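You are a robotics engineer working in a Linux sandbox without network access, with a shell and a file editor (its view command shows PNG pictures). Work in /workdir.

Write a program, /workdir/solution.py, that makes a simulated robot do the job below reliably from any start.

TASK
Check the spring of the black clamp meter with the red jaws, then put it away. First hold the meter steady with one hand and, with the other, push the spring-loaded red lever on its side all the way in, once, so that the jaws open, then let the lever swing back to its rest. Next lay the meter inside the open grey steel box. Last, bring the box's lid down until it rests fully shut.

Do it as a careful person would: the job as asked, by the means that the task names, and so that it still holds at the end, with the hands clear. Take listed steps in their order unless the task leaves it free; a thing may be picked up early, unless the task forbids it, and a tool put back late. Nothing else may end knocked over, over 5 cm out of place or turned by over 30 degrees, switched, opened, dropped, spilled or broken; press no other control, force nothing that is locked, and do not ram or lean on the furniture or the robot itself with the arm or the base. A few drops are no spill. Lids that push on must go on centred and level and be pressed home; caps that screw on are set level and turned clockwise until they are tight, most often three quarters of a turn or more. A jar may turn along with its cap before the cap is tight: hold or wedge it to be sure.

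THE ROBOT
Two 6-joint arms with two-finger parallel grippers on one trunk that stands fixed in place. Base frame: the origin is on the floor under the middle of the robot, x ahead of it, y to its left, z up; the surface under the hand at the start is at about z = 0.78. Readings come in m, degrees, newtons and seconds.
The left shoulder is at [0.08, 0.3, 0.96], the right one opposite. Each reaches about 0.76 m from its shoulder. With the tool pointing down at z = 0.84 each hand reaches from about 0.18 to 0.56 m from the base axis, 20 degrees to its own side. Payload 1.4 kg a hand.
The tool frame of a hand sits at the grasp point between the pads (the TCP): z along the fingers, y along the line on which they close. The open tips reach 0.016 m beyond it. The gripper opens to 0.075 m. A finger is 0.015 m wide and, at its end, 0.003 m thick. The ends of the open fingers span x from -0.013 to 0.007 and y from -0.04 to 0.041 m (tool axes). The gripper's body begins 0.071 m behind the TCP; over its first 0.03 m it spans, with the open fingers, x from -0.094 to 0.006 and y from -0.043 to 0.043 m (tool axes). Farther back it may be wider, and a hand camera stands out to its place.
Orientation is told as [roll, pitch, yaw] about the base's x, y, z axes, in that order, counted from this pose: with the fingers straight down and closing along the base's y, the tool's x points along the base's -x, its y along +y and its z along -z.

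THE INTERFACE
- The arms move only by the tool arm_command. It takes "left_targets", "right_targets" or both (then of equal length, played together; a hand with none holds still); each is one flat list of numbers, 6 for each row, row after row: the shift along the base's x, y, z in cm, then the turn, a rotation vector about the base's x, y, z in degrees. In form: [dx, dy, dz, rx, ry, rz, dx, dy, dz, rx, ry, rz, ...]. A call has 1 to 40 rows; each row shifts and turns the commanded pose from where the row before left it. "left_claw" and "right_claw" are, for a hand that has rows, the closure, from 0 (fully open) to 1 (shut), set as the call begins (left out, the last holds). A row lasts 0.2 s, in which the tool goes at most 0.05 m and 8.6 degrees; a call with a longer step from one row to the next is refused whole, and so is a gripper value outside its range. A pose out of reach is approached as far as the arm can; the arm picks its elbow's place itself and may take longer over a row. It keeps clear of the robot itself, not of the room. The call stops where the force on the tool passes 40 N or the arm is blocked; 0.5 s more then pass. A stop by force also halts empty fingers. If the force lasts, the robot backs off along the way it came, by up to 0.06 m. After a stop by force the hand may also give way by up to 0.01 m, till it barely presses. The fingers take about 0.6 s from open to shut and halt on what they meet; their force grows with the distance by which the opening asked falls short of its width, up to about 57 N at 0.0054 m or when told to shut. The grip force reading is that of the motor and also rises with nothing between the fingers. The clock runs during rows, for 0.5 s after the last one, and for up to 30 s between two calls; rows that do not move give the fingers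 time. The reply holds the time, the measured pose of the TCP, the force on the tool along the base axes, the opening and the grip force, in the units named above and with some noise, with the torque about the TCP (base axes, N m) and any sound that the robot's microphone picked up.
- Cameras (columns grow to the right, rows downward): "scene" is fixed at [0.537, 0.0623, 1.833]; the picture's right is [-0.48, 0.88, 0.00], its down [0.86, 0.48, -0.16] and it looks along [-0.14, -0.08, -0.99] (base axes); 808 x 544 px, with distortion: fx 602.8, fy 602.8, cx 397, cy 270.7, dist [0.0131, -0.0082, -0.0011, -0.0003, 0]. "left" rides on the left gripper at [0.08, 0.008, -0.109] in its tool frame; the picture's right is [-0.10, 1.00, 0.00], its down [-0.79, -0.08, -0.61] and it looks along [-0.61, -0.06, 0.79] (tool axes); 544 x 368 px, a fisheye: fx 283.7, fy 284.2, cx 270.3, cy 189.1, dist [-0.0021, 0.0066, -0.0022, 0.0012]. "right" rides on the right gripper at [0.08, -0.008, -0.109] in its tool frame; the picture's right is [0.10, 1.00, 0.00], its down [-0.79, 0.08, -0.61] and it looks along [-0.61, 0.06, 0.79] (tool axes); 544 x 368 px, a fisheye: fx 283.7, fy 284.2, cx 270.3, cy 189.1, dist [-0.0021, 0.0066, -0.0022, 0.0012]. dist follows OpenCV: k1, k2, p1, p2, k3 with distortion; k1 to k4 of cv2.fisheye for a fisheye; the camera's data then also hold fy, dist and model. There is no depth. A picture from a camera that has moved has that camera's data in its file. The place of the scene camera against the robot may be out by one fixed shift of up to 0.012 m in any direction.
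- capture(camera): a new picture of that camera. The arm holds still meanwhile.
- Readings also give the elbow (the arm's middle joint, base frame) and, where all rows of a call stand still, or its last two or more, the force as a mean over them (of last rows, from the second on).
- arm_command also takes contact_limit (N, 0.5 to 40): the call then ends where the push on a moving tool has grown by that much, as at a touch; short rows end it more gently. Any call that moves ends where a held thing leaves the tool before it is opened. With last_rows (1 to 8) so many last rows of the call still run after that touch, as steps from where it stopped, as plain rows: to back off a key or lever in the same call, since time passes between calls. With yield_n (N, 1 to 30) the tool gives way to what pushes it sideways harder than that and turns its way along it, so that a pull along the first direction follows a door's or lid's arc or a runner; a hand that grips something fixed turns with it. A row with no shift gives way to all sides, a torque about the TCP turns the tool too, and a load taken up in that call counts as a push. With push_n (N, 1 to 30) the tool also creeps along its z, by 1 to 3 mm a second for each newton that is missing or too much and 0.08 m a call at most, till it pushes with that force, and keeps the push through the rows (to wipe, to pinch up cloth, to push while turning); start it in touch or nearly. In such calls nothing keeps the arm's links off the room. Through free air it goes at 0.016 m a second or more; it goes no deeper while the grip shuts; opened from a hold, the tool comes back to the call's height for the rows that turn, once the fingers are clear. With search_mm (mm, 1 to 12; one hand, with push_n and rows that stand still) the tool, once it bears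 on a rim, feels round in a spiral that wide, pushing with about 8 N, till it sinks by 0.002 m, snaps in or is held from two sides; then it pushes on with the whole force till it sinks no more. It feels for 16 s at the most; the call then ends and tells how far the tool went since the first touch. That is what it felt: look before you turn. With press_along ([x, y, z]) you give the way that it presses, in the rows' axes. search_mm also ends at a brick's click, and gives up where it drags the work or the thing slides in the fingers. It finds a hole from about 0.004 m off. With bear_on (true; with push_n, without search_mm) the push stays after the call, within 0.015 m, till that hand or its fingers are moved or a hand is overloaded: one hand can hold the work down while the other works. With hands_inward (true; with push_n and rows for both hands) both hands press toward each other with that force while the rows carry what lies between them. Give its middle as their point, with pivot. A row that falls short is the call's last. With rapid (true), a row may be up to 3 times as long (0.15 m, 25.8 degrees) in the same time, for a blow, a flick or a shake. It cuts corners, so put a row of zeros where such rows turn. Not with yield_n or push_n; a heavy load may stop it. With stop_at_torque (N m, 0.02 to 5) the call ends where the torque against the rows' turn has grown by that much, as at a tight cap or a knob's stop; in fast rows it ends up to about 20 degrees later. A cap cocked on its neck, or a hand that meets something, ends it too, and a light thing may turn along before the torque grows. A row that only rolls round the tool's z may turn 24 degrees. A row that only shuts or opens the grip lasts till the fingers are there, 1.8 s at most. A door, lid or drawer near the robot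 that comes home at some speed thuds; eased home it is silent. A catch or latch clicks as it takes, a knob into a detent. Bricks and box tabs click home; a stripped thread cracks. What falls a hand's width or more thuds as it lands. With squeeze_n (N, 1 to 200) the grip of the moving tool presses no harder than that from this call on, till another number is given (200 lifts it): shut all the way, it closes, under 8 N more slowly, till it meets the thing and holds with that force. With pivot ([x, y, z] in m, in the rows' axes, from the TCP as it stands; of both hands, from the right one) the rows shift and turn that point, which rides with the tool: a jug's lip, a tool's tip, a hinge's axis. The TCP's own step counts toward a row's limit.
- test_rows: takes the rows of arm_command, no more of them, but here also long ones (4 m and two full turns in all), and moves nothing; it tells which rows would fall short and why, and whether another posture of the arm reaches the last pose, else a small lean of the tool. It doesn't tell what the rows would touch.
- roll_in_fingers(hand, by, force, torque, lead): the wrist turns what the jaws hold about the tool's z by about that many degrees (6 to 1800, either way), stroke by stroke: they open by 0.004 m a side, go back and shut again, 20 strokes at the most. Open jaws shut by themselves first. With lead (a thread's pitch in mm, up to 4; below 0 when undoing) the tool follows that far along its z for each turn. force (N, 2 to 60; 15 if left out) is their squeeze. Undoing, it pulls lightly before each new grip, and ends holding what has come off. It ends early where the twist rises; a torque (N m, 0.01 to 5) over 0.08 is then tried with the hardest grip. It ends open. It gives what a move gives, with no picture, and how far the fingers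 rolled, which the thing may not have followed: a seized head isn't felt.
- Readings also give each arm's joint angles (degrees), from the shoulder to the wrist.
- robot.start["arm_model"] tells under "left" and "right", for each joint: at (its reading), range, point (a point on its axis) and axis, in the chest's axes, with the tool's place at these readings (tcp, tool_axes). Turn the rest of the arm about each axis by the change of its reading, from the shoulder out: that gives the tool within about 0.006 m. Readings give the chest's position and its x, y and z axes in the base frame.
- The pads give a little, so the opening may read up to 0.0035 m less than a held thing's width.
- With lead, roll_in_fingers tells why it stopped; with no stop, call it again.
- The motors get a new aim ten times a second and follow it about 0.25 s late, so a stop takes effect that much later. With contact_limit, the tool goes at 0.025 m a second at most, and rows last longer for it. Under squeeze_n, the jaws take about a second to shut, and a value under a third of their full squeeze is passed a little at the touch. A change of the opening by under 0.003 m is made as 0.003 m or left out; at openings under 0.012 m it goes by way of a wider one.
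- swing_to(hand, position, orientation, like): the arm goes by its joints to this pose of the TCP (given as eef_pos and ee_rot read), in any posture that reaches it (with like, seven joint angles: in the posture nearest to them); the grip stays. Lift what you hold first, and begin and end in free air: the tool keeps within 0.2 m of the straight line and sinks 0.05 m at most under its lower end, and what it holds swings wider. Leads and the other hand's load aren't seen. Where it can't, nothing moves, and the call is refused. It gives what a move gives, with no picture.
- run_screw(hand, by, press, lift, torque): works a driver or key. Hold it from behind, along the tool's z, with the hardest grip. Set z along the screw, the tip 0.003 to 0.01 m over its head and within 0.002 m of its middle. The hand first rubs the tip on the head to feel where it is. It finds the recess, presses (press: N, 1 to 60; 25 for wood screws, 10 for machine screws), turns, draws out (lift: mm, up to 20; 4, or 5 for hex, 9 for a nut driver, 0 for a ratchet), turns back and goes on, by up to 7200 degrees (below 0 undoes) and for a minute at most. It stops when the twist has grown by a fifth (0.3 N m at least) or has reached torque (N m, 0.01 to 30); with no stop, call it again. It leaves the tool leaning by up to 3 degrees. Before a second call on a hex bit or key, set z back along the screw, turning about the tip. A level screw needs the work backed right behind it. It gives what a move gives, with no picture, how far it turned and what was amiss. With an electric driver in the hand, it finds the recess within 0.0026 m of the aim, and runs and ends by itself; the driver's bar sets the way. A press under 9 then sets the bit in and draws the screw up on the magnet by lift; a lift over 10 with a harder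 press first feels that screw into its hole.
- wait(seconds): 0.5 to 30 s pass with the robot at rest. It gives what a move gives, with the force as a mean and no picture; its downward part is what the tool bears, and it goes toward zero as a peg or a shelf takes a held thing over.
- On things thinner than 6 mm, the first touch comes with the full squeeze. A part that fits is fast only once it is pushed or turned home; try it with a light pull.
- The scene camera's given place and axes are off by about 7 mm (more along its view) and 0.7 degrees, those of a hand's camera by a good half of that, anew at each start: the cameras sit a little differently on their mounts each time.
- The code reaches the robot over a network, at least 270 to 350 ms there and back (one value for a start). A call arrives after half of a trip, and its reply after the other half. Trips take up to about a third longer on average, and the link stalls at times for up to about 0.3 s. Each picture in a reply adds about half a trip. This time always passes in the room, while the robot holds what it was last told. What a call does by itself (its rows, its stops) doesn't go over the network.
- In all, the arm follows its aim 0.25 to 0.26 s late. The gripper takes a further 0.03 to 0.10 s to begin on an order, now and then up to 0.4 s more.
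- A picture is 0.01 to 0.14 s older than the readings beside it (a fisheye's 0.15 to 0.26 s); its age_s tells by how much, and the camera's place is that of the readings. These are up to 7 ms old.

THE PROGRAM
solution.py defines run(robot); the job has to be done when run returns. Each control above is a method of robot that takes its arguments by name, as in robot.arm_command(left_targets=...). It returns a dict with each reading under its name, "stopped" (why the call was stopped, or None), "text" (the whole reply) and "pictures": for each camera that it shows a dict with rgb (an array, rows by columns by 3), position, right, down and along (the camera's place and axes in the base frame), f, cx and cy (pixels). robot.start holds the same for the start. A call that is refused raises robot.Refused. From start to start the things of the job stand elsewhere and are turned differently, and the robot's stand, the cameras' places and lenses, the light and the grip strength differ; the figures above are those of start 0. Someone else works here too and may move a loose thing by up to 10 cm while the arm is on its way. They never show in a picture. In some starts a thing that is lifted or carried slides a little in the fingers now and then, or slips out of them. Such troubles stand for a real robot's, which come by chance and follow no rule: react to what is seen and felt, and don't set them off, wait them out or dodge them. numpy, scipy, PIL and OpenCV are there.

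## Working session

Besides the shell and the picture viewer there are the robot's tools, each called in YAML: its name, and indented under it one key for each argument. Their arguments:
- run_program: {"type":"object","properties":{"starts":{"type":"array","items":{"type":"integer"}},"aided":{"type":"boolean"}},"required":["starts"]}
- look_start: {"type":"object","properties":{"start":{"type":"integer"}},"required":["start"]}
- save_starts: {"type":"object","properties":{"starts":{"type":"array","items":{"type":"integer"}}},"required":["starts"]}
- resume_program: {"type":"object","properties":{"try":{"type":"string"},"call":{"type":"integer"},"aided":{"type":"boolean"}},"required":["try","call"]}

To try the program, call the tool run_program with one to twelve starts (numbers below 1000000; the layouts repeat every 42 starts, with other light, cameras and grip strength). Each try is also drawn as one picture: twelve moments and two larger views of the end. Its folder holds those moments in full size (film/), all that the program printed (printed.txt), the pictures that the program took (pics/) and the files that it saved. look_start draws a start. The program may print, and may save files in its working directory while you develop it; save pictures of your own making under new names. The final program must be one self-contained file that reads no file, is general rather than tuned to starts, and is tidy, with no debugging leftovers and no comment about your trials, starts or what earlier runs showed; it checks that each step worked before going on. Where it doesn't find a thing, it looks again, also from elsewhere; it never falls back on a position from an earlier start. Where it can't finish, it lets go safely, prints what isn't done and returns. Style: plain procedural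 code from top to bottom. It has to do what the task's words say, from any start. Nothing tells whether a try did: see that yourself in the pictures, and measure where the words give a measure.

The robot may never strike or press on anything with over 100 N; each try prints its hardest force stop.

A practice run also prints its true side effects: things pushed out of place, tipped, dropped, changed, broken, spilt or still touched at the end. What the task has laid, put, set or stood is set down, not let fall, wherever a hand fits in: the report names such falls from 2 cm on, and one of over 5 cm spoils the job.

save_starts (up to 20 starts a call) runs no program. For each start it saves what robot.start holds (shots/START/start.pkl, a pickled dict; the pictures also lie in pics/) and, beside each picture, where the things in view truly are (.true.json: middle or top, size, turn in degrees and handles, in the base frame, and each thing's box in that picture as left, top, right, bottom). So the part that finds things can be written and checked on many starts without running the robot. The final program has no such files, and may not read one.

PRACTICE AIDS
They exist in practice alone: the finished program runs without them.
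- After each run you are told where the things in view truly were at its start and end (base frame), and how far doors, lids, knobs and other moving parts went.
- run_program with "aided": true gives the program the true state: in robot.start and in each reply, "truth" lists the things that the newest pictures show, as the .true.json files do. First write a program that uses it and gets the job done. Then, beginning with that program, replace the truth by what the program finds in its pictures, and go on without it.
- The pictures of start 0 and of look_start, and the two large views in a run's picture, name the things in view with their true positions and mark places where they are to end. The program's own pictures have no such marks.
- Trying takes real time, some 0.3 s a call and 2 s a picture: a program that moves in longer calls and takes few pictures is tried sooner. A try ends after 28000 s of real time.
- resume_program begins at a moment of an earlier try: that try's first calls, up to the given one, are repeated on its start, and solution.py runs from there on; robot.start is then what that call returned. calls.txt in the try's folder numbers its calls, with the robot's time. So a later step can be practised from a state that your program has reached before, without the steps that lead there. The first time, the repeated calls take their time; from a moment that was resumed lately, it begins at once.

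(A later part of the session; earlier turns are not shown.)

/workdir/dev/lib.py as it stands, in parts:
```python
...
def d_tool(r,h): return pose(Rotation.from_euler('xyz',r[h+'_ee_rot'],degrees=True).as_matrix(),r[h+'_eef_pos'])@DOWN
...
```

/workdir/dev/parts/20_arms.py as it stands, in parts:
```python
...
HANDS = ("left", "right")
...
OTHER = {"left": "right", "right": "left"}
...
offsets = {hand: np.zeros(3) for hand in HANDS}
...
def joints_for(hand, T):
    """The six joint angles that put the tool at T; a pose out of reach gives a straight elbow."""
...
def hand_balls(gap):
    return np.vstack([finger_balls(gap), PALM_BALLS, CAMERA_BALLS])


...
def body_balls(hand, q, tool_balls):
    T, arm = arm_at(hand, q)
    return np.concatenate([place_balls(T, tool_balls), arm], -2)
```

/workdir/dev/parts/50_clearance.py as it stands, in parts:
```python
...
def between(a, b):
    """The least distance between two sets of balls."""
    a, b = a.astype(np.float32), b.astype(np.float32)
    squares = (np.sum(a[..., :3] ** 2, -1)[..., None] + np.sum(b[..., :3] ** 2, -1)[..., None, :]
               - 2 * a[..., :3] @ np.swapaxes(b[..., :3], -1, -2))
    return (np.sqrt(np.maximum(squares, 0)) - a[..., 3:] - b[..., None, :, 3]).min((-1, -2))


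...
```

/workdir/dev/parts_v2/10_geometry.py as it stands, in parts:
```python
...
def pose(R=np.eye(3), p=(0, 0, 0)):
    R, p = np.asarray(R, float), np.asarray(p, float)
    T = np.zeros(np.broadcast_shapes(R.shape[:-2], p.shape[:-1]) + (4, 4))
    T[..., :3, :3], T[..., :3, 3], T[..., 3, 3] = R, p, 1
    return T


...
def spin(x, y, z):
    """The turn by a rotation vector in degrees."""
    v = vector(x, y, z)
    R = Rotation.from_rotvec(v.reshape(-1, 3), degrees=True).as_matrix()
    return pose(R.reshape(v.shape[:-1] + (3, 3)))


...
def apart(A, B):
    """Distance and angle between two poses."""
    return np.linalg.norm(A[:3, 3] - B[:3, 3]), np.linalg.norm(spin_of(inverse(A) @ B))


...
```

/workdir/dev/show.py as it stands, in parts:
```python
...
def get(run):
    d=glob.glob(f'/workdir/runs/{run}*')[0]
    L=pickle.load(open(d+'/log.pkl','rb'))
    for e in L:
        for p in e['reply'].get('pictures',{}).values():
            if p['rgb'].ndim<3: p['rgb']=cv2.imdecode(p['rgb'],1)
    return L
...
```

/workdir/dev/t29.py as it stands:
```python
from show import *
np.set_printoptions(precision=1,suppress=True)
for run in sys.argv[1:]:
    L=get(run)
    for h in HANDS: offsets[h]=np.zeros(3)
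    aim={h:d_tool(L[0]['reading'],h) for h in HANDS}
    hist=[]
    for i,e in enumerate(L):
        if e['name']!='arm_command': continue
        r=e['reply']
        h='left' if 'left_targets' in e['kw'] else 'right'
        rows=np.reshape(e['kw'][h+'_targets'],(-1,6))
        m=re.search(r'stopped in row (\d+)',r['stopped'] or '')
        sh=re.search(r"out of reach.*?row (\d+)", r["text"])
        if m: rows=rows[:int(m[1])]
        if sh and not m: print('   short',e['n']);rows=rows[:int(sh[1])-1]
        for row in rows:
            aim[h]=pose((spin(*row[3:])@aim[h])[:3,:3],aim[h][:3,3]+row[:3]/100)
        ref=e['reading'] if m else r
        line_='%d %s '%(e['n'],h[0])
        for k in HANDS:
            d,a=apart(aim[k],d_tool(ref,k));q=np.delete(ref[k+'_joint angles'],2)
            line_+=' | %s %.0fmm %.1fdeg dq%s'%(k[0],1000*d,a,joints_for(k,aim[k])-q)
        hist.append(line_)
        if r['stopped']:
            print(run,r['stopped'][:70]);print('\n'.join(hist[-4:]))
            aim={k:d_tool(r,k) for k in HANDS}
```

```bash
cd /workdir/dev; sed -n 366,402p ../runs/022_start28/trace.txt | cut -c1-170; python - <<'EOF'
import re
t=open('/workdir/runs/022_start28/trace.txt').read().split('== lid')[1]
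print(re.findall(r'\n(\d+) cap',t))
EOF
```

```text
  fit 225 meter 0.96/213 a-0.0 mv63 n1
  survey missing [] edge 0.404 (633 139 799 y-71) (617 129 780 y109)
== lid ('left', 10, 12)
226 t414 l 28  [415.  248.6 989.9] F [1.6 3.4 0.7] gap 74.9 stops so far: 2
227 cap left lever -0.0 lid 105.0 M (634 143 799 y-71) 0 B (615 133 780 y109) 0
  adopt left offset [ 9.4  2.5 -9.4] twist [ 4.2  3.3 -1.3] mount 0.99
  fit 227 box 0.61/55 a105.0 mv33 n1
228 t416 l 4  [415.8 231.1 983.9] F [2.6 2.7 1. ] gap 74.9 stops so far: 2
229 cap left lever -0.0 lid 105.0 M (634 143 799 y-71) 0 B (615 133 780 y109) 0
  !! spot the left hand does not see the box
  fit 229 box 0.47/77 a105.0 mv28 n1
  !! next_move the left hand does not see the box
230 t420 l 9  [ 349.   297.5 1011.4] F [-0.5 -2.  -1.6] gap 74.9 stops so far: 2
231 t426 l 27  [237.7 553.  949.3] F [-1.9 -2.6 -1.4] gap 74.9 stops so far: 2
232 cap scene lever -0.0 lid 105.0 M (634 143 799 y-71) 0 B (615 133 780 y109) 0
  fit 232 box 0.84/232 a105.0 mv96 n1
  survey missing [] edge 0.404 (633 139 799 y-71) (617 129 780 y109)
233 cap scene lever -0.0 lid 105.0 M (634 143 799 y-71) 0 B (615 133 780 y109) 0
  fit 233 meter 0.97/213 a-0.0 mv64 n1
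  survey missing [] edge 0.404 (633 139 799 y-71) (617 129 780 y109)
== lid ('left', 12, 12)
234 t434 l 28  [416.4 249.6 950.4] F [-0.9 -0.9  1.6] gap 74.9 stops so far: 2
235 cap left lever -0.0 lid 105.0 M (634 143 799 y-71) 0 B (615 133 780 y109) 0
  adopt left offset [ 9.5 -1.  -8.9] twist [ 4.2  0.1 -2.1] mount 0.99
  fit 235 box 0.59/93 a105.0 mv46 n1
236 t436 l 3  [423.3 239.1 947.7] F [-0.1 -0.1 -3.3] gap 74.9 stops so far: 2
237 cap left lever -0.0 lid 105.0 M (634 143 799 y-71) 0 B (615 133 780 y109) 0
  adopt left offset [ 9.3 -2.2 -9.9] twist [ 3.2  0.6 -2.5] mount 0.99
  fit 237 box 0.69/109 a105.0 mv56 n1
238 t440 l 12  [455.7 191.8 931.1] F [-3.8  1.4  1.6] gap 74.9 stops so far: 2
239 t445 l 21  [583.1 234.8 890. ] F [-1.1 -1.1  0. ] gap 74.9 stops so far: 2
240 t449 l 15  [564.7 279.2 898.5] F [-7.6 -5.9  0.7] gap 74.9 heard: click stops so far: 2
241 cap left lever -0.0 lid -0.0 M (634 143 799 y-71) 0 B (615 133 780 y109) 0
  fit 241 box 0.89/109 a1.0 mv80 n4
  lidangle 1.0 true -0.0
242 t453 l 9  [521.3 343.1 964.3] F [-7.2 -7.6 -0.3] gap 74.9 stops so far: 2
243 t458 l 21  [238.3 554.5 948.1] F [2.5 1.4 1.3] gap 74.9 stops so far: 2
['227', '229', '232', '233']
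```

```bash
cd /workdir/dev; python show.py 022_start28 227 229 235 237 241 232
```

```text
(no output)
```

View /workdir/view/c1.png

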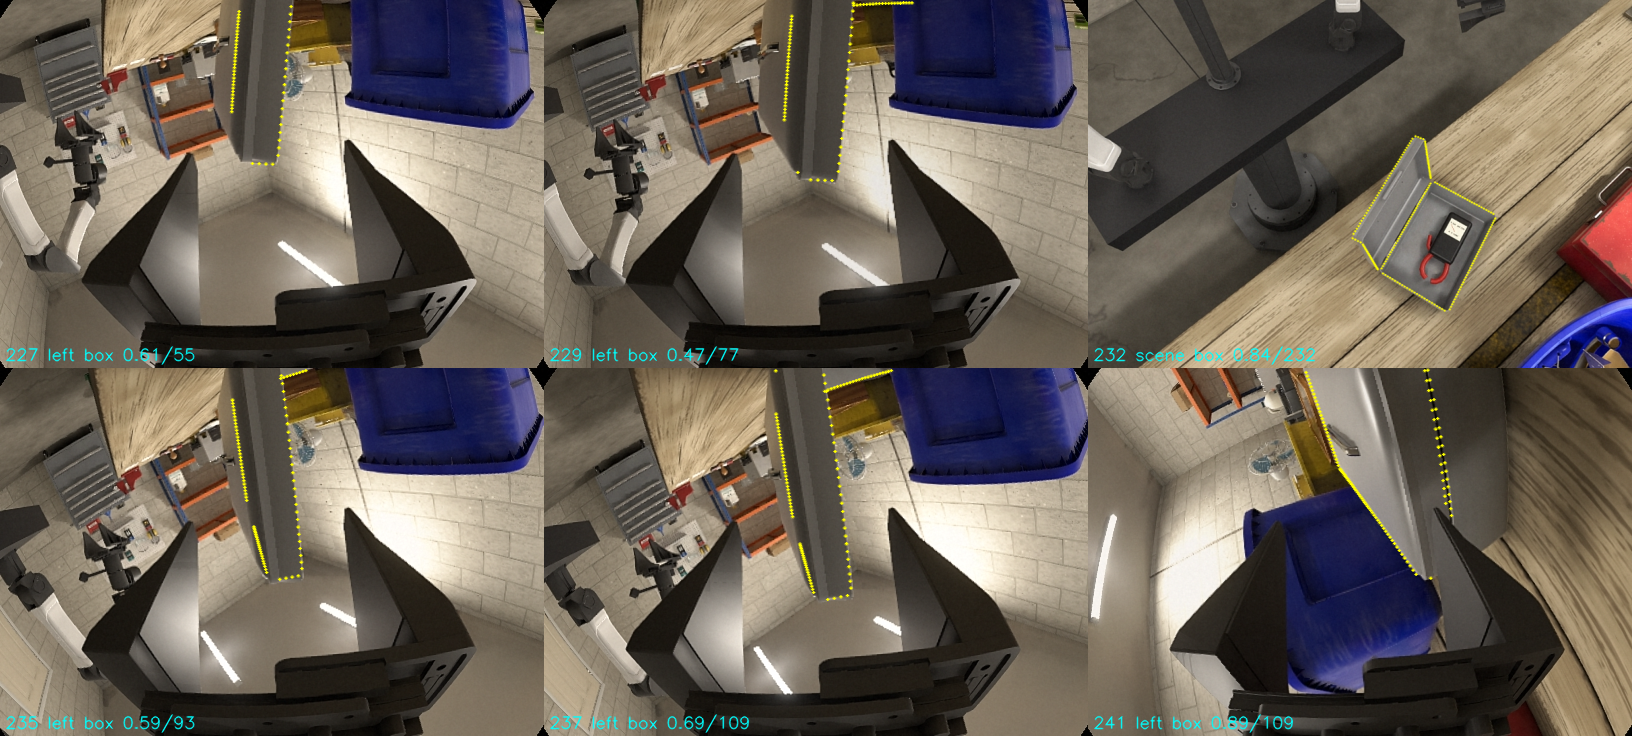

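run_program:
  starts: [0,17,28,3,7,16]
  aided: true

```text
start 0: the program ran to its end; ended at 387 s after 211 calls; force stops 0; side effects: none; picture: runs/023_start0/film.png
truly, at the start (base frame, m): clamp meter middle [0.496, -0.248, 0.795], turned 83.0 degrees; clamp meter jaw lever middle [0.527, -0.206, 0.795], turned to -0.0 degrees (shut 0.0, open 24.0); cash box top [0.568, 0.152, 0.784], turned 89.0 degrees; cash box lid middle [0.438, 0.155, 0.914], turned to 105.0 degrees (shut 0.0, open 105.0); cash box middle [0.568, 0.152, 0.806], turned 89.0 degrees; bit case latch middle [0.692, -0.411, 0.825], turned to -0.0 degrees (shut 0.0, open 100.0); bit case lid middle [0.814, -0.397, 0.835], turned to -0.0 degrees (shut 0.0, open 100.0); wooden bit case middle [0.81, -0.398, 0.804], turned -83.0 degrees
truly, at the end (base frame, m): clamp meter middle [0.566, 0.152, 0.799], turned 109.0 degrees; clamp meter jaw lever middle [0.575, 0.204, 0.799], turned to -0.0 degrees (shut 0.0, open 24.0); cash box top [0.568, 0.151, 0.784], turned 88.0 degrees; cash box lid middle [0.57, 0.151, 0.856], turned to -0.0 degrees (shut 0.0, open 105.0)
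truly, parts that move: clamp meter jaw lever turns from 0 (shut) to 24 (open) degrees: -0 at the start, -0 to 24 on the way, -0 at the end; cash box lid turns from 0 (shut) to 105 (open) degrees: 105 at the start, -0 to 105 on the way, -0 at the end; bit case latch turns from 0 (shut) to 100 (open) degrees: -0 at the start, -0 to -0 on the way, -0 at the end; bit case lid turns from 0 (shut) to 100 (open) degrees: -0 at the start, -0 to -0 on the way, -0 at the end; inner red case latch turns from 0 (shut) to 110 (open) degrees: 0 at the start, 0 to 0 on the way, 0 at the end
Setback: the right hand was stopped (stopped in row 3 (right hand): the held thing left the tool; the commanded pose is now the measured one)
Setback: the right hand was stopped (stopped in row 1 (right hand): the held thing left the tool; the commanded pose is now the measured one)
Note: the left hand was stopped (stopped in row 1 (left hand): the arm was blocked; the commanded pose is now the measured one)
Done: the spring is checked and the meter is shut in the box.

start 17: the program ran to its end; ended at 385 s after 225 calls; force stops 0; side effects: none; picture: runs/023_start17/film.png
truly, at the start (base frame, m): clamp meter middle [0.541, -0.233, 0.795], turned -170.0 degrees; clamp meter jaw lever middle [0.491, -0.215, 0.795], turned to -0.0 degrees (shut 0.0, open 24.0); cash box top [0.576, 0.144, 0.784], turned 30.0 degrees; cash box lid middle [0.511, 0.257, 0.914], turned to 105.0 degrees (shut 0.0, open 105.0); cash box middle [0.576, 0.144, 0.806], turned 30.0 degrees; bit case latch middle [0.792, -0.461, 0.825], turned to -0.0 degrees (shut 0.0, open 100.0)
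truly, at the end (base frame, m): clamp meter middle [0.575, 0.146, 0.799], turned 30.0 degrees; clamp meter jaw lever middle [0.628, 0.146, 0.799], turned to -0.0 degrees (shut 0.0, open 24.0); cash box top [0.576, 0.144, 0.784], turned 30.0 degrees; cash box lid middle [0.577, 0.142, 0.856], turned to -0.0 degrees (shut 0.0, open 105.0)
truly, parts that move: clamp meter jaw lever turns from 0 (shut) to 24 (open) degrees: -0 at the start, -0 to 23.5 on the way, -0 at the end; cash box lid turns from 0 (shut) to 105 (open) degrees: 105 at the start, -0 to 105 on the way, -0 at the end; bit case latch turns from 0 (shut) to 100 (open) degrees: -0 at the start, -0 to -0 on the way, -0 at the end; bit case lid turns from 0 (shut) to 100 (open) degrees: -0 at the start, -0 to -0 on the way, -0 at the end; inner red case latch turns from 0 (shut) to 110 (open) degrees: 0 at the start, 0 to 0 on the way, 0 at the end
Setback: the meter is not where it was
Done: the spring is checked and the meter is shut in the box.

start 28: the program ran to its end; ended at 574 s after 338 calls; force stops 0; side effects: none; picture: runs/023_start28/film.png
truly, at the start (base frame, m): clamp meter middle [0.531, -0.108, 0.795], turned -11.0 degrees; clamp meter jaw lever middle [0.571, -0.142, 0.795], turned to -0.0 degrees (shut 0.0, open 24.0); cash box top [0.615, 0.133, 0.784], turned 109.0 degrees; cash box lid middle [0.492, 0.09, 0.914], turned to 105.0 degrees (shut 0.0, open 105.0); cash box middle [0.615, 0.133, 0.806], turned 109.0 degrees; bit case latch middle [0.742, -0.411, 0.825], turned to -0.0 degrees (shut 0.0, open 100.0); inner red case latch middle [0.791, 0.426, 0.864], turned to 0.0 degrees (shut 0.0, open 110.0)
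truly, at the end (base frame, m): clamp meter middle [0.64, 0.131, 0.799], turned -70.0 degrees; cash box lid middle [0.617, 0.134, 0.856], turned to -0.0 degrees (shut 0.0, open 105.0)
truly, parts that move: clamp meter jaw lever turns from 0 (shut) to 24 (open) degrees: -0 at the start, -0 to 22.9 on the way, -0 at the end; cash box lid turns from 0 (shut) to 105 (open) degrees: 105 at the start, -0 to 105 on the way, -0 at the end; bit case latch turns from 0 (shut) to 100 (open) degrees: -0 at the start, -0 to -0 on the way, -0 at the end; inner red case latch turns from 0 (shut) to 110 (open) degrees: 0 at the start, 0 to 0 on the way, 0 at the end; bit case lid turns from 0 (shut) to 100 (open) degrees: -0 at the start, -0 to -0 on the way, -0 at the end; carton bottom flap turns from -100 (shut) to 30 (open) degrees: 0.1 at the start, 0.1 to 0.1 on the way, 0.1 at the end; carton end flap turns from -70 (shut) to 40 (open) degrees: -0.1 at the start, -0.1 to -0.1 on the way, -0.1 at the end; red case lid turns from 0 (shut) to 100 (open) degrees: -0 at the start, -0 to -0 on the way, -0 at the end
Note: the left hand was stopped (stopped in row 1 (left hand): the arm was blocked; the commanded pose is now the measured one)
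Setback: the lever did not go in
Note: the left hand was stopped (stopped in row 1 (left hand): the arm was blocked; the commanded pose is now the measured one)
Setback: the lever did not go in
Note: the left hand was stopped (stopped in row 1 (left hand): the arm was blocked; the commanded pose is now the measured one)
Setback: the left hand does not see the box
Done: the spring is checked and the meter is shut in the box.

start 3: the program ran to its end; ended at 331 s after 194 calls; force stops 0; side effects: none; picture: runs/023_start3/film.png
truly, at the start (base frame, m): clamp meter middle [0.543, -0.211, 0.795], turned -119.0 degrees; clamp meter jaw lever middle [0.498, -0.238, 0.795], turned to -0.0 degrees (shut 0.0, open 24.0); cash box top [0.533, 0.058, 0.784], turned -50.0 degrees; cash box lid middle [0.632, 0.142, 0.914], turned to 105.0 degrees (shut 0.0, open 105.0); cash box middle [0.533, 0.058, 0.806], turned -50.0 degrees; bit case latch middle [0.742, -0.411, 0.825], turned to -0.0 degrees (shut 0.0, open 100.0); inner red case latch middle [0.791, 0.426, 0.864], turned to 0.0 degrees (shut 0.0, open 110.0)
truly, at the end (base frame, m): clamp meter middle [0.534, 0.063, 0.799], turned -50.0 degrees; cash box lid middle [0.531, 0.057, 0.856], turned to -0.0 degrees (shut 0.0, open 105.0)
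truly, parts that move: clamp meter jaw lever turns from 0 (shut) to 24 (open) degrees: -0 at the start, -0 to 23.6 on the way, -0 at the end; cash box lid turns from 0 (shut) to 105 (open) degrees: 105 at the start, -0 to 105 on the way, -0 at the end; bit case latch turns from 0 (shut) to 100 (open) degrees: -0 at the start, -0 to -0 on the way, -0 at the end; inner red case latch turns from 0 (shut) to 110 (open) degrees: 0 at the start, 0 to 0 on the way, 0 at the end; bit case lid turns from 0 (shut) to 100 (open) degrees: -0 at the start, -0 to -0 on the way, -0 at the end
Done: the spring is checked and the meter is shut in the box.

start 7: the program ran to its end; ended at 317 s after 179 calls; force stops 0; side effects: none; picture: runs/023_start7/film.png
truly, at the start (base frame, m): clamp meter middle [0.453, -0.177, 0.795], turned -176.0 degrees; clamp meter jaw lever middle [0.406, -0.154, 0.795], turned to -0.0 degrees (shut 0.0, open 24.0); cash box top [0.534, 0.022, 0.784], turned -69.0 degrees; cash box lid middle [0.656, 0.068, 0.914], turned to 105.0 degrees (shut 0.0, open 105.0); bit case latch middle [0.642, -0.461, 0.825], turned to -0.0 degrees (shut 0.0, open 100.0); inner red case latch middle [0.691, 0.376, 0.864], turned to 0.0 degrees (shut 0.0, open 110.0); cash box middle [0.534, 0.022, 0.806], turned -69.0 degrees; bit case lid middle [0.764, -0.447, 0.835], turned to -0.0 degrees (shut 0.0, open 100.0); wooden bit case middle [0.76, -0.448, 0.804], turned -83.0 degrees; grinding point middle [0.813, -0.33, 0.813], turned -84.0 degrees; grinding point middle [0.815, -0.348, 0.813], turned -83.0 degrees; grinding point middle [0.818, -0.366, 0.813], turned -83.0 degrees; grinding point middle [0.82, -0.384, 0.813], turned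 -83.0 degrees; grinding point middle [0.824, -0.421, 0.813], turned -83.0 degrees; outer red case latch middle [0.686, 0.635, 0.864], turned to 0.0 degrees (shut 0.0, open 110.0); grinding point middle [0.826, -0.439, 0.813], turned -83.0 degrees
truly, at the end (base frame, m): clamp meter middle [0.535, 0.024, 0.799], turned -69.0 degrees; cash box lid middle [0.531, 0.022, 0.856], turned to -0.0 degrees (shut 0.0, open 105.0); bit case latch middle [0.642, -0.461, 0.825], turned to -0.0 degrees (shut 0.0, open 100.0)
truly, parts that move: clamp meter jaw lever turns from 0 (shut) to 24 (open) degrees: -0 at the start, -0 to 24 on the way, -0 at the end; cash box lid turns from 0 (shut) to 105 (open) degrees: 105 at the start, -0 to 105 on the way, -0 at the end; bit case latch turns from 0 (shut) to 100 (open) degrees: -0 at the start, -0 to -0 on the way, -0 at the end; inner red case latch turns from 0 (shut) to 110 (open) degrees: 0 at the start, 0 to 0 on the way, 0 at the end; bit case lid turns from 0 (shut) to 100 (open) degrees: -0 at the start, -0 to -0 on the way, -0 at the end; outer red case latch turns from 0 (shut) to 110 (open) degrees: 0 at the start, 0 to 0 on the way, 0 at the end; carton end flap turns from -70 (shut) to 40 (open) degrees: -0.1 at the start, -0.1 to -0.1 on the way, -0.1 at the end; carton bottom flap turns from -100 (shut) to 30 (open) degrees: 0.1 at the start, 0.1 to 0.1 on the way, 0.1 at the end
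Note: the left hand was stopped (stopped in row 1 (left hand): the arm was blocked; the commanded pose is now the measured one)
Setback: the left hand does not see the box
Done: the spring is checked and the meter is shut in the box.

start 16: the program ran to its end; ended at 483 s after 256 calls; force stops 0; side effects: none; picture: runs/023_start16/film.png
truly, at the start (base frame, m): clamp meter middle [0.542, -0.07, 0.795], turned 39.0 degrees; clamp meter jaw lever middle [0.595, -0.062, 0.795], turned to -0.0 degrees (shut 0.0, open 24.0); cash box top [0.48, 0.177, 0.784], turned 95.0 degrees; cash box lid middle [0.35, 0.166, 0.914], turned to 105.0 degrees (shut 0.0, open 105.0); cash box middle [0.48, 0.177, 0.806], turned 95.0 degrees; inner red case latch middle [0.791, 0.426, 0.864], turned to 0.0 degrees (shut 0.0, open 110.0)
truly, at the end (base frame, m): cash box lid middle [0.482, 0.177, 0.856], turned to -0.0 degrees (shut 0.0, open 105.0)
truly, parts that move: clamp meter jaw lever turns from 0 (shut) to 24 (open) degrees: -0 at the start, -0 to 24 on the way, -0 at the end; cash box lid turns from 0 (shut) to 105 (open) degrees: 105 at the start, -0 to 105 on the way, -0 at the end; inner red case latch turns from 0 (shut) to 110 (open) degrees: 0 at the start, 0 to 0 on the way, 0 at the end; bit case lid turns from 0 (shut) to 100 (open) degrees: -0 at the start, -0 to -0 on the way, -0 at the end; bit case latch turns from 0 (shut) to 100 (open) degrees: -0 at the start, -0 to -0 on the way, -0 at the end; carton end flap turns from -70 (shut) to 40 (open) degrees: -0.1 at the start, -0.1 to -0.1 on the way, -0.1 at the end
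Setback: the left hand cannot reach that far
Setback: the meter is not where it was
Done: the spring is checked and the meter is shut in the box.
```

```bash
cd /workdir/runs; for s in 0 17 28 3 7 16; do echo "=== $s"; grep -E "== |!!|angle|stopped in" 023_start$s/trace.txt | cut -c1-150; done; cd ../dev; python t29.py 023_start0 023_start28 023_start7 | cut -c1-170
```

```text
=== 0
== carry right g6 roll0 to (412 -250 795 y150) from (494 -245 795 y83)
17 t38 r 3 stopped in row 3 (right hand): the held thing left the tool; the commanded pose is now the measured one [ 501.5 -291.7  837.1] F [ 0.6  0.5
  !! next_move the right hand was stopped (stopped in row 3 (right hand): the held thing left the tool; the commanded pose is now the measured one)
== carry right g3 roll0 to (412 -225 795 y150) from (495 -249 795 y82)
35 t70 r 3 stopped in row 1 (right hand): the held thing left the tool; the commanded pose is now the measured one [ 501.  -296.8  835.1] F [-0.6 -0.2
  !! next_move the right hand was stopped (stopped in row 1 (right hand): the held thing left the tool; the commanded pose is now the measured one)
== carry right g7 roll0 to (412 -225 795 y150) from (497 -250 795 y83)
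== check right g9 p35 from (416 -229 795 y150)
  angle 15.1 true 16.9 pusher at [ -1.5 -36.6   6.1]
  angle 20.6 true 24.0 pusher at [ -1.7 -29.3   6.8]
132 t214 l 1 stopped in row 1 (left hand): the arm was blocked; the commanded pose is now the measured one [ 435.1 -215.2  810.2] F [-1.7  3.  -0.1] g
  angle -0.0 true -0.0 pusher at [  9.9 -69.9   4.6]
== carry right g6 roll0 to (412 -75 795 y165) from (412 -235 795 y152)
== carry left g0 roll0 to (567 153 802 y108) BOX from (415 -78 795 y165)
== lid ('right', 7, 12)
  lidangle 0.4 true -0.0
=== 17
== carry right g0 roll0 to (488 -225 795 y165) from (539 -221 795 y-170)
  !! spot the meter is not where it was
  !! next_move the meter is not where it was
== carry right g0 roll0 to (488 -200 795 y165) from (555 -279 795 y174)
== check right g5 p27 from (486 -198 795 y165)
  angle 17.7 true 18.4 pusher at [  0.7 -39.4   7.4]
  angle 22.2 true 23.2 pusher at [  0.5 -34.7   8.1]
  angle 22.4 true 23.5 pusher at [  0.9 -33.    8.4]
  angle -0.3 true -0.0 pusher at [  9.5 -70.1  10.2]
== carry right g3 roll0 to (508 -200 795 y90) from (487 -198 795 y165)
== carry right g17 roll0 to (548 -75 795 y-30) from (511 -199 795 y91)
== carry left g15 roll6 to (568 153 799 y29) BOX from (544 -66 795 y-32)
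== lid ('right', 7, 12)
  lidangle -0.6 true -0.0
=== 28
== carry right g19 roll0 to (484 -150 795 y105) from (531 -114 795 y-11)
== carry right g6 roll0 to (444 -275 795 y165) from (488 -153 795 y105)
== check right g7 p27 from (444 -277 795 y165)
92 t159 l 1 stopped in row 1 (left hand): the arm was blocked; the commanded pose is now the measured one [ 446.7 -244.2  809.8] F [0.  0.1 0.2] gap 0
  angle 0.1 true -0.0 pusher at [ 10.8 -66.9   4.5]
  !! next_move the lever did not go in
== carry right g6 roll0 to (444 -250 795 y165) from (444 -283 795 y167)
== check right g7 p27 from (446 -252 795 y165)
  angle 15.2 true 16.0 pusher at [  1.5 -39.9   7.2]
178 t287 l 1 stopped in row 1 (left hand): the arm was blocked; the commanded pose is now the measured one [ 450.6 -218.4  810.3] F [-0.8  2.1 -0.1] g
  angle -0.1 true -0.0 pusher at [ 12.1 -70.8   4.7]
  !! next_move the lever did not go in
== check right g6 p27 from (446 -256 795 y166)
  angle 0.1 true 1.1 pusher at [  6.1 -47.9   6.1]
  angle 18.5 true 18.8 pusher at [  1.4 -38.7   7.1]
249 t385 l 1 stopped in row 1 (left hand): the arm was blocked; the commanded pose is now the measured one [ 450.2 -219.5  810.1] F [ 0.6 -0.3 -1.1] g
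  angle 0.7 true -0.0 pusher at [ 11.5 -70.4   5.8]
== carry right g3 roll0 to (484 -150 795 y-60) from (446 -261 795 y167)
== carry left g15 roll0 to (631 134 802 y-71) BOX from (489 -153 795 y-60)
== lid ('left', 10, 12)
  !! spot the left hand does not see the box
  !! next_move the left hand does not see the box
== lid ('left', 12, 12)
  lidangle 0.3 true -0.0
=== 3
== carry right g0 roll0 to (448 -250 795 y165) from (544 -214 795 y-119)
== check right g7 p27 from (445 -249 795 y165)
  angle 19.7 true 19.8 pusher at [  1.  -38.2   7.1]
  angle 22.3 true 23.5 pusher at [  1.  -34.7   7.5]
  angle 22.6 true 23.6 pusher at [  1.8 -32.8   7.9]
  angle -0.6 true -0.0 pusher at [ 10.6 -72.1   8.6]
== carry right g6 roll0 to (508 -150 795 y-45) from (444 -251 795 y164)
== carry left g16 roll6 to (535 54 799 y-50) BOX from (520 -145 795 y-45)
== lid ('left', 7, 12)
  lidangle -0.6 true -0.0
=== 7
== carry right g0 roll-12 to (364 -250 795 y150) from (454 -167 795 y-176)
== check right g9 p35 from (364 -246 795 y151)
  angle 19.0 true 21.5 pusher at [ -1.5 -35.3   5.7]
  angle 22.9 true 24.0 pusher at [ -1.3 -31.9   6.2]
93 t135 l 1 stopped in row 1 (left hand): the arm was blocked; the commanded pose is now the measured one [ 383.2 -222.   798. ] F [-0.2  0.2 -1.3] ga
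  angle 0.1 true -0.0 pusher at [  9.2 -67.2   6.5]
== carry right g6 roll0 to (384 -125 795 y-75) from (360 -250 795 y152)
== carry left g17 roll0 to (532 31 799 y-70) BOX from (394 -134 795 y-75)
== lid ('left', 7, 12)
  !! spot the left hand does not see the box
  !! next_move the left hand does not see the box
== lid ('left', 9, 12)
  lidangle -0.4 true -0.0
=== 16
== carry right g17 roll0 to (460 -75 795 y120) from (542 -52 795 y40)
== carry right g17 roll0 to (500 -50 795 y15) from (466 -78 795 y119)
== check left g13 p33 from (501 -43 795 y17)
  angle 22.5 true 24.0 pusher at [ -6.7 -30.5   7.1]
  angle 22.7 true 24.0 pusher at [ -5.8 -28.8   6.6]
  angle 0.2 true -0.0 pusher at [  4.2 -67.3  12.7]
== carry left g15 roll0 to (479 203 799 y-85) BOX from (502 -42 795 y17)
  !! next_move the left hand cannot reach that far
== carry left g15 roll0 to (479 203 799 y-85) BOX from (503 -41 795 y17)
  !! spot the meter is not where it was
  !! next_move the meter is not where it was
== carry right g17 roll0 to (500 -25 795 y0) from (540 -86 795 y30)
== carry left g17 roll0 to (479 203 799 y-85) BOX from (502 -25 795 y-1)
== lid ('right', 7, 12)
  lidangle 0.7 true -0.0
023_start0 stopped in row 3 (right hand): the held thing left the tool; the comma
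12 r  | l 3mm 0.5deg dq[-0.2  0.5 -0.3 -0.2  0.2  0.3] | r 7mm 0.9deg dq[-0.2  0.7  0.3 -0.4 -0.5 -0.3]
14 r  | l 3mm 0.5deg dq[-0.2  0.5 -0.3 -0.2  0.2  0.3] | r 6mm 0.7deg dq[-0.2  0.6  0.3 -0.3 -0.4 -0.3]
16 r  | l 3mm 0.5deg dq[-0.2  0.5 -0.3 -0.2  0.2  0.3] | r 21mm 2.8deg dq[ 0.1 -2.1 -0.8  0.2 -0.7 -0.2]
17 r  | l 3mm 0.5deg dq[-0.2  0.5 -0.3 -0.2  0.2  0.3] | r 37mm 4.7deg dq[ 0.5 -3.7 -1.4  0.5 -0.9 -0.1]
023_start0 stopped in row 1 (right hand): the held thing left the tool; the comma
31 r  | l 0mm 0.0deg dq[ 0.   0.  -0.1  0.  -0.   0. ] | r 3mm 0.3deg dq[ 0.   0.4  0.1 -0.2  0.1  0.1]
33 r  | l 0mm 0.0deg dq[ 0.   0.  -0.1  0.  -0.   0. ] | r 20mm 2.8deg dq[-0.1 -2.3 -0.4  0.   0.1  0. ]
34 r  | l 0mm 0.0deg dq[ 0.   0.  -0.1  0.  -0.   0. ] | r 9mm 1.1deg dq[-0.1 -0.8 -0.5  0.2 -0.1 -0.2]
35 r  | l 0mm 0.0deg dq[ 0.   0.  -0.1  0.  -0.   0. ] | r 3mm 0.6deg dq[ 0.1  0.5 -0.3  0.2 -0.1 -0.3]
023_start0 stopped in row 1 (left hand): the arm was blocked; the commanded pose 
126 r  | l 74mm 11.6deg dq[ 4.2 -0.7 -0.9 -1.3 -8.4  0. ] | r 42mm 6.1deg dq[ 1.4  2.5  0.6 -8.6 -3.3  3.8]
127 l  | l 79mm 12.7deg dq[ 4.3 -0.8 -0.6 -1.5 -9.3 -0.1] | r 42mm 6.2deg dq[ 1.4  2.5  0.6 -8.6 -3.3  3.8]
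128 r  | l 79mm 12.7deg dq[ 4.3 -0.9 -0.6 -1.5 -9.4 -0.1] | r 44mm 6.7deg dq[ 1.5  2.5  0.4 -8.8 -3.8  4. ]
132 l  | l 85mm 13.7deg dq[  4.6  -1.   -0.3  -1.8 -10.3  -0. ] | r 44mm 6.7deg dq[ 1.5  2.5  0.4 -8.8 -3.8  4. ]
023_start28 stopped in row 1 (left hand): the arm was blocked; the commanded pose 
89 r  | l 43mm 8.1deg dq[ 1.1 -0.2 -1.2 -6.2 -1.9  1.6] | r 36mm 2.9deg dq[ 0.7  3.3  2.  -3.1 -1.1  2.3]
90 l  | l 49mm 9.0deg dq[ 1.4  0.  -2.  -6.6 -1.5  2.1] | r 36mm 2.9deg dq[ 0.8  3.3  2.  -3.1 -1.1  2.3]
91 r  | l 48mm 9.0deg dq[ 1.4  0.1 -2.  -6.6 -1.5  2.1] | r 36mm 2.9deg dq[ 0.9  3.3  2.  -3.3 -1.5  2.5]
92 l  | l 56mm 10.4deg dq[ 1.7 -0.4 -1.3 -8.2 -1.5  2.5] | r 36mm 2.9deg dq[ 0.9  3.3  2.  -3.3 -1.5  2.5]
023_start28 stopped in row 1 (left hand): the arm was blocked; the commanded pose 
175 r  | l 56mm 9.1deg dq[ 2.7 -0.6 -1.2 -3.7 -5.3  0.9] | r 33mm 3.4deg dq[ 1.   2.7  1.5 -4.3 -3.1  2.2]
176 l  | l 60mm 9.5deg dq[ 3.  -0.7 -1.2 -3.7 -5.6  0.8] | r 33mm 3.4deg dq[ 1.   2.7  1.5 -4.3 -3.2  2.2]
177 r  | l 60mm 9.5deg dq[ 3.  -0.7 -1.2 -3.7 -5.6  0.8] | r 34mm 3.7deg dq[ 1.1  2.7  1.5 -4.5 -3.4  2.4]
178 l  | l 65mm 9.9deg dq[ 3.4 -0.6 -1.5 -3.5 -5.8  0.8] | r 34mm 3.7deg dq[ 1.1  2.7  1.5 -4.5 -3.4  2.4]
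023_start28 stopped in row 1 (left hand): the arm was blocked; the commanded pose 
243 r  | l 68mm 10.0deg dq[ 3.1 -1.5 -1.2 -5.3 -4.   1.4] | r 33mm 3.0deg dq[ 1.6  2.7  0.9 -4.1 -3.   2. ]
244 l  | l 72mm 10.7deg dq[ 3.3 -1.4 -1.6 -5.1 -4.6  1.6] | r 33mm 3.0deg dq[ 1.6  2.7  0.9 -4.1 -3.   2. ]
245 r  | l 71mm 10.7deg dq[ 3.3 -1.4 -1.6 -5.1 -4.6  1.6] | r 34mm 3.4deg dq[ 1.8  2.8  0.7 -4.1 -3.4  2.1]
249 l  | l 76mm 11.4deg dq[ 3.5 -1.1 -2.5 -4.8 -5.4  1.8] | r 34mm 3.4deg dq[ 1.8  2.8  0.7 -4.1 -3.4  2.1]
023_start7 stopped in row 1 (left hand): the arm was blocked; the commanded pose 
90 r  | l 84mm 14.3deg dq[  4.4  -1.1  -0.1  -4.1 -10.4   0.3] | r 44mm 8.5deg dq[ 1.4  1.9  0.1 -9.  -5.4  3.8]
91 l  | l 89mm 15.1deg dq[  4.6  -1.   -0.5  -4.2 -11.1   0.1] | r 44mm 8.6deg dq[ 1.4  1.9  0.1 -9.  -5.4  3.8]
92 r  | l 89mm 15.1deg dq[  4.6  -1.   -0.5  -4.2 -11.1   0.1] | r 47mm 9.2deg dq[ 1.6  1.8  0.  -9.4 -5.8  4.1]
93 l  | l 94mm 15.9deg dq[  4.9  -0.9  -0.9  -4.1 -11.7   0.1] | r 47mm 9.2deg dq[ 1.6  1.8  0.  -9.4 -5.8  4.1]
```

```bash
cd /workdir/dev; cat > t30.py <<'EOF'
from show import *
np.set_printoptions(precision=1,suppress=True)
for run in sys.argv[1:]:
    L=get(run)
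    for h in HANDS: offsets[h]=np.zeros(3)
    aim={h:d_tool(L[0]['reading'],h) for h in HANDS}
    best=None;prev=None
    for i,e in enumerate(L):
        if e['name']!='arm_command': continue
        r=e['reply']
        h='left' if 'left_targets' in e['kw'] else 'right'
        rows=np.reshape(e['kw'][h+'_targets'],(-1,6))
        m=re.search(r'stopped in row (\d+)',r['stopped'] or '')
        sh=re.search(r"out of reach.*?row (\d+)", r["text"])
        if m: rows=rows[:int(m[1])]
        if sh and not m: rows=rows[:int(sh[1])-1]
        for row in rows:
            aim[h]=pose((spin(*row[3:])@aim[h])[:3,:3],aim[h][:3,3]+row[:3]/100)
        ref=e['reading'] if m else r
        if ref[h+'_finger_gap']<0.01:
            o=OTHER[h];d,a=apart(aim[h],d_tool(ref,h));q=np.delete(ref[h+'_joint angles'],2);qo=np.delete(ref[o+'_joint angles'],2)
            B=lambda k,qq:body_balls(k,qq,hand_balls(ref[k+'_finger_gap']))
            qa,qoa=joints_for(h,aim[h]),joints_for(o,aim[o])
            s='%s %d %s %3.0fmm %4.1fdeg qa %s gaps aim-aim %.0f aim-real %.0f real %.0f vec %s rows %s'%(run[:3]+run[9:],e['n'],h[0],1000*d,a,qa,1000*between(B(h,qa),B(o,qoa)),1000*between(B(h,qa),B(o,qo)),1000*between(B(h,q),B(o,qo)),1000*(aim[h]-d_tool(ref,h))[:3,3],rows.sum(0))
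            if m and 'blocked' in r['stopped']: print('  ok',prev);print('STOP',s);best=None
            elif best is None or d>best[0]: best=d,s
            prev=s
        if r['stopped']: aim={k:d_tool(r,k) for k in HANDS}
    if best and best[0]>0.04: print(' MAX',best[1])
EOF
python t30.py 019_start{0,10,16,17,28,31} 022_start{0,10,17,28} 023_start{0,17,28,3,7,16}
```

```text
 MAX 0190 127 l  82mm 13.5deg qa [ 56.4  66.   50.6  22.3  80.4 100.2] gaps aim-aim -25 aim-real -8 real 13 vec [-58.4 -49.5  28.7] rows [-0.2 -0.4  0.8 -1.4 -0.6 -0.8]
 MAX 01910 124 l  77mm 15.3deg qa [43.3 54.4 74.  35.  63.  52.7] gaps aim-aim -21 aim-real 6 real 9 vec [-76.6   2.9 -10.8] rows [-0.5 -0.  -0.2  0.2  0.5 -0.6]
 MAX 01916 142 r  61mm 11.3deg qa [ 22.9  50.8  73.6  46.7  75.7 106.2] gaps aim-aim -17 aim-real -18 real -7 vec [-10.3  58.1  13.9] rows [-0.1  0.4  0.3  0.7 -0.1  0.2]
 MAX 01917 136 r  65mm 13.2deg qa [ 9.3 43.1 91.9 17.1 66.2 90.4] gaps aim-aim 11 aim-real -4 real 7 vec [49.1 14.9 40.1] rows [ 0.5 -0.   0.5  1.1 -1.  -0.5]
  ok 01928 116 l  62mm 10.3deg qa [53.8 69.7 43.  18.5 87.9 89.1] gaps aim-aim -23 aim-real -31 real 2 vec [-18.6 -42.9  40.3] rows [-0.4 -0.3  0.1 -0.1  0.4 -0.3]
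STOP 01928 119 l  71mm 11.5deg qa [54.1 69.3 42.9 18.  87.5 89.2] gaps aim-aim -15 aim-real -37 real 2 vec [-21.3 -47.3  47.8] rows [-0.3 -0.5  0.8 -1.  -0.4 -0.5]
 MAX 01931 109 l  73mm 11.7deg qa [44.7 63.1 55.6 19.4 80.6 78.9] gaps aim-aim -11 aim-real -30 real 13 vec [-29.6 -55.9  35.8] rows [-0.3 -0.4  0.1 -0.1  0.3 -0.5]
  ok 0220 84 l  69mm 10.7deg qa [ 54.7  65.2  50.7  21.2  82.9 100.3] gaps aim-aim -26 aim-real -20 real 18 vec [-35.2 -44.7  38.9] rows [-0.4 -0.3  0.5 -0.5  0.1 -0.7]
STOP 0220 86 l  75mm 11.2deg qa [ 55.   65.4  49.6  22.   82.4 100.6] gaps aim-aim -26 aim-real -24 real 18 vec [-38.6 -48.1  42.7] rows [-0.3 -0.4  0.4 -0.4  0.4 -0.4]
 MAX 02210 87 l  72mm 14.9deg qa [41.7 46.8 88.8 31.2 61.2 46.1] gaps aim-aim -3 aim-real 11 real 6 vec [-70.4  12.5 -10.7] rows [-0.3 -0.1 -0.1  0.  -0.1  0. ]
  ok 02217 80 l  76mm 11.9deg qa [47.2 74.  31.4 28.1 83.9 83.3] gaps aim-aim -10 aim-real -17 real 12 vec [-13.1 -50.3  55.6] rows [-0.5 -0.4 -0.1 -0.4  0.7 -0.9]
STOP 02217 85 l  83mm 13.3deg qa [47.3 73.2 32.5 26.8 82.9 82.9] gaps aim-aim -9 aim-real -22 real 12 vec [-16.6 -54.   60.3] rows [-0.3 -0.4  0.5 -1.  -0.4 -1.2]
  ok 02228 91 l  50mm  8.1deg qa [53.4 69.3 44.3 19.4 88.7 88.5] gaps aim-aim -25 aim-real -24 real 7 vec [-15.5 -35.7  30.8] rows [-0.2 -0.2 -0.   0.5  0.   0.1]
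STOP 02228 93 l  62mm  9.9deg qa [53.7 68.3 44.7 18.5 87.9 88.5] gaps aim-aim -28 aim-real -28 real 6 vec [-19.3 -40.8  42.1] rows [-0.4 -0.5  1.1 -1.5 -0.4 -1. ]
  ok 02228 155 l  49mm  7.9deg qa [53.2 66.1 54.9  9.6 82.9 91.8] gaps aim-aim -24 aim-real -16 real 19 vec [-28.4 -32.2  24.1] rows [-0.4 -0.3  0.4 -0.6 -0.  -1. ]
STOP 02228 157 l  56mm  8.9deg qa [53.5 65.6 55.3  9.2 82.3 91.7] gaps aim-aim -31 aim-real -18 real 18 vec [-32.7 -35.3  29.2] rows [-0.4 -0.3  0.5 -0.7 -0.1 -0.8]
  ok 0230 127 l  79mm 12.7deg qa [56.8 63.3 52.6 28.1 87.2 96.7] gaps aim-aim -28 aim-real -11 real 5 vec [-59.9 -46.7  21.8] rows [-0.5 -0.2  0.1 -0.6  0.6 -0.8]
STOP 0230 132 l  85mm 13.7deg qa [57.1 63.2 52.9 27.8 86.3 96.8] gaps aim-aim -29 aim-real -10 real 6 vec [-64.9 -49.3  22.8] rows [-0.5 -0.2  0.1 -0.5  0.5 -0.8]
 MAX 02317 103 l  93mm 14.3deg qa [48.2 69.4 45.3 23.6 76.5 80.1] gaps aim-aim -31 aim-real -27 real 8 vec [-59.7 -66.2  25.2] rows [-0.4 -0.4  0.1 -0.3  0.2 -0.6]
  ok 02328 90 l  49mm  9.0deg qa [52.8 70.5 42.4 18.9 89.7 89.2] gaps aim-aim -17 aim-real -16 real 7 vec [  0.  -34.   34.8] rows [ 0.2 -0.6  0.4 -0.5 -0.4  1. ]
STOP 02328 92 l  56mm 10.4deg qa [53.1 70.  43.1 17.3 89.7 89.6] gaps aim-aim -23 aim-real -17 real 6 vec [ -1.4 -38.4  40.3] rows [-0.1 -0.4  0.6 -1.2 -0.6  0. ]
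  ok 02328 176 l  60mm  9.5deg qa [52.9 63.5 55.1 15.6 85.5 86.6] gaps aim-aim -24 aim-real -22 real 1 vec [-31.5 -41.   30.1] rows [-0.4 -0.4  0.1 -0.2  0.  -0.6]
STOP 02328 178 l  65mm  9.9deg qa [53.3 63.6 54.8 15.8 85.3 86.6] gaps aim-aim -25 aim-real -23 real 1 vec [-36.  -44.5  31.2] rows [-0.4 -0.4  0.1 -0.2  0.  -0.5]
  ok 02328 244 l  72mm 10.7deg qa [53.6 62.5 55.2 14.2 87.9 88.5] gaps aim-aim -33 aim-real -29 real 8 vec [-26.9 -48.1  45.6] rows [-0.3 -0.4  0.2 -0.3 -0.  -0.1]
STOP 02328 249 l  76mm 11.4deg qa [53.8 62.8 54.3 14.5 87.1 88.7] gaps aim-aim -27 aim-real -28 real 8 vec [-30.  -51.9  47.3] rows [-0.3 -0.4  0.2 -0.5  0.4 -0.7]
 MAX 0233 96 l  91mm 15.0deg qa [53.1 68.5 45.3 23.  80.9 86.5] gaps aim-aim -27 aim-real -31 real 21 vec [-49.  -65.1  40. ] rows [-0.3 -0.4  0.2 -0.5  0.1 -0.6]
  ok 0237 91 l  89mm 15.1deg qa [62.1 59.3 61.9 22.2 86.9 98.3] gaps aim-aim -30 aim-real -15 real 14 vec [-65.2 -52.3  29.6] rows [-0.4 -0.3  0.2 -0.4  0.4 -0.7]
STOP 0237 93 l  94mm 15.9deg qa [62.4 59.4 61.5 22.3 86.3 98.3] gaps aim-aim -27 aim-real -15 real 14 vec [-69.5 -55.2  31.1] rows [-0.4 -0.3  0.2 -0.4  0.3 -0.7]
 MAX 02316 119 r  53mm  9.9deg qa [ 22.8  51.9  73.1  48.1  77.  105.4] gaps aim-aim -28 aim-real -16 real -9 vec [-12.   51.9   4.7] rows [-0.1  0.5  0.2  1.   0.  -0. ]
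```

```bash
cd /workdir/runs; for r in 020_start28 021_start28; do echo == $r; cut -c1-200 $r/printed.txt; tail -5 $r/calls.txt | cut -c1-200; done; ls 021_start28; python - <<'EOF'
import sys;sys.path.insert(0,'/workdir/dev')
import os;os.chdir('/workdir/dev')
from show import *
L=get('023_start28')
for e in L:
    if e['n'] in(90,92): print(e['reply']['text'])
EOF
```

```text
== 020_start28
zero 189.2  [ 449. -248.  814.] [-4.4, 13.3, -1.0] [-0.03, -0.06, -0.02] [51.4, 70.4, 0.0, 44.5, 24.8, 92.2, 87.6]
zero 190.6  [ 450. -248.  814.] [-4.8, 13.0, -2.2] [0.01, -0.04, -0.03] [51.4, 70.4, 0.0, 44.5, 24.8, 92.2, 87.6]
step0 191.7  [ 450. -248.  814.] [-2.9, 12.2, -0.3] [0.02, 0.0, -0.03] [51.4, 70.5, 0.0, 44.3, 24.8, 92.2, 87.6]
step1 192.7  [ 449. -249.  815.] [-3.5, 13.4, -1.8] [-0.06, -0.03, -0.06] [51.5, 70.4, 0.0, 44.4, 24.8, 92.2, 87.6]
step2 194.2 stopped in row 1 (left hand): the arm was blocked; the comma [ 451. -243.  810.] [-1.6, 1.7, 0.0] [-0.04, -0.07, 0.05] [51.2, 70.7, 0.0, 43.9, 26.3, 93.0, 87.4]
119 189.2 s arm_command
120 190.6 s arm_command
121 191.7 s arm_command
122 192.7 s arm_command
123 194.2 s arm_command
== 021_start28
holder up  [ 501. -282.  796.] [0.2, -5.1, 11.3] [0.38, -0.52, 0.21] [1.1, 57.4, 0.0, 61.6, 61.5, 90.4, 14.6]
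step0  [ 449. -249.  815.] [-5.4, 14.7, -2.2] [-0.03, -0.02, -0.05] [51.5, 70.5, 0.0, 44.2, 25.0, 92.2, 87.6]
step1  [ 449. -249.  815.] [-10.0, 20.6, -0.9] [-0.02, -0.13, 0.1] [51.5, 70.6, 0.0, 44.0, 25.2, 92.2, 87.7]
step2  [ 449. -249.  815.] [-4.7, 16.0, -2.4] [-0.05, -0.03, -0.06] [51.6, 70.6, 0.0, 43.9, 25.3, 92.6, 87.7]
step3 stopped in row 1 (left hand): the arm was blocked; [ 451. -243.  810.] [2.5, -1.2, -1.2] [0.04, -0.08, 0.02] [51.4, 70.7, 0.0, 43.7, 26.6, 93.4, 87.5]
down15  [ 502. -290.  797.] [5.2, -2.2, 6.0] [0.32, 0.49, 0.09] [0.5, 57.3, 0.0, 61.5, 61.5, 91.3, 13.3]
down30  [ 502. -290.  796.] [4.7, -2.3, 10.9] [0.31, -0.12, 0.08] [0.4, 57.4, 0.0, 61.6, 61.2, 90.9, 13.2]
down45  [ 502. -290.  795.] [0.7, -1.9, 15.2] [0.31, 0.04, 0.07] [0.3, 57.3, 0.0, 61.9, 60.9, 90.8, 13.1]
down60  [ 502. -290.  794.] [1.6, -3.3, 20.8] [0.35, 0.38, 0.1] [0.3, 57.4, 0.0, 61.9, 60.8, 90.7, 13.1]
down75  [ 502. -290.  793.] [-1.4, -3.2, 25.0] [0.24, 0.36, 0.11] [0.3, 57.5, 0.0, 62.0, 60.6, 90.7, 13.1]
down90  [ 502. -290.  792.] [-8.9, -2.4, 29.4] [0.18, -0.79, 0.07] [0.3, 57.9, 0.0, 61.5, 60.9, 90.7, 13.1]
down105  [ 501. -290.  787.] [-9.2, -2.2, 33.0] [0.22, -0.78, 0.05] [0.3, 58.9, 0.0, 61.0, 61.3, 90.7, 13.1]
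down120 stopped in row 3 (right hand): the arm was blocked [ 490. -291.  798.] [-1.0, -0.2, 5.2] [0.14, -0.31, 0.01] [0.2, 58.3, 0.0, 60.0, 65.4, 90.7, 12.8]
127 200.0 s arm_command
128 201.4 s arm_command
129 202.8 s arm_command
130 204.2 s arm_command
131 205.6 s arm_command
calls.txt
film
film.png
printed.txt
solution.py
t: 156.8
left_eef_pos: [0.4452, -0.248, 0.8128]
left_ee_rot: [-39.6, -2.8, 37.1]
left_force: [-8.0, 16.2, 0.5]
left_torque: [-0.01, -0.06, -0.11]
left_finger_gap: 0.0
left_grasp_force: 44.2
left_joint angles: [51.4, 70.5, 0.0, 44.4, 25.5, 91.2, 87.1]
left_elbow: [0.2279, 0.0899, 1.048]
right_eef_pos: [0.498, -0.2841, 0.796]
right_ee_rot: [-0.2, 0.3, -13.1]
right_force: [-1.6, -3.0, 12.3]
right_torque: [0.22, 0.05, 0.24]
right_finger_gap: 0.0597
right_grasp_force: 58.1
right_joint angles: [0.7, 56.4, 0.0, 63.5, 60.4, 90.1, 13.8]
right_elbow: [0.3001, -0.297, 1.1059]
left joints allow a turn about the tool's z of: [30.0, -20.0]
chest position: [-0.0002, 0.0002, 0.96]
chest axes: [[1.0, 0.0, 0.0002], [0.0, 1.0, -0.0002], [-0.0002, 0.0002, 1.0]]
heard: thud
t: 159.3
left_eef_pos: [0.4467, -0.2442, 0.8098]
left_ee_rot: [-38.7, -3.2, 37.9]
left_force: [0.0, 0.1, 0.2]
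left_torque: [-0.02, 0.01, -0.04]
left_finger_gap: 0.0
left_grasp_force: 44.5
left_joint angles: [51.3, 70.6, 0.0, 44.2, 26.5, 92.0, 87.4]
left_elbow: [0.2279, 0.0899, 1.048]
right_eef_pos: [0.4991, -0.2915, 0.7988]
right_ee_rot: [-1.0, -0.1, -12.7]
right_force: [2.7, -0.9, 1.9]
right_torque: [0.18, 0.22, 0.1]
right_finger_gap: 0.0597
right_grasp_force: 58.0
right_joint angles: [0.2, 56.2, 0.0, 63.1, 60.8, 91.0, 12.9]
right_elbow: [0.299, -0.299, 1.1071]
left joints allow a turn about the tool's z of: [30.0, -30.0]
chest position: [0.0, 0.0001, 0.96]
chest axes: [[1.0, 0.0, 0.0], [0.0, 1.0, 0.0], [0.0, 0.0, 1.0]]
stops so far: 1
stopped in row 1 (left hand): the arm was blocked; the commanded pose is now the measured one
```

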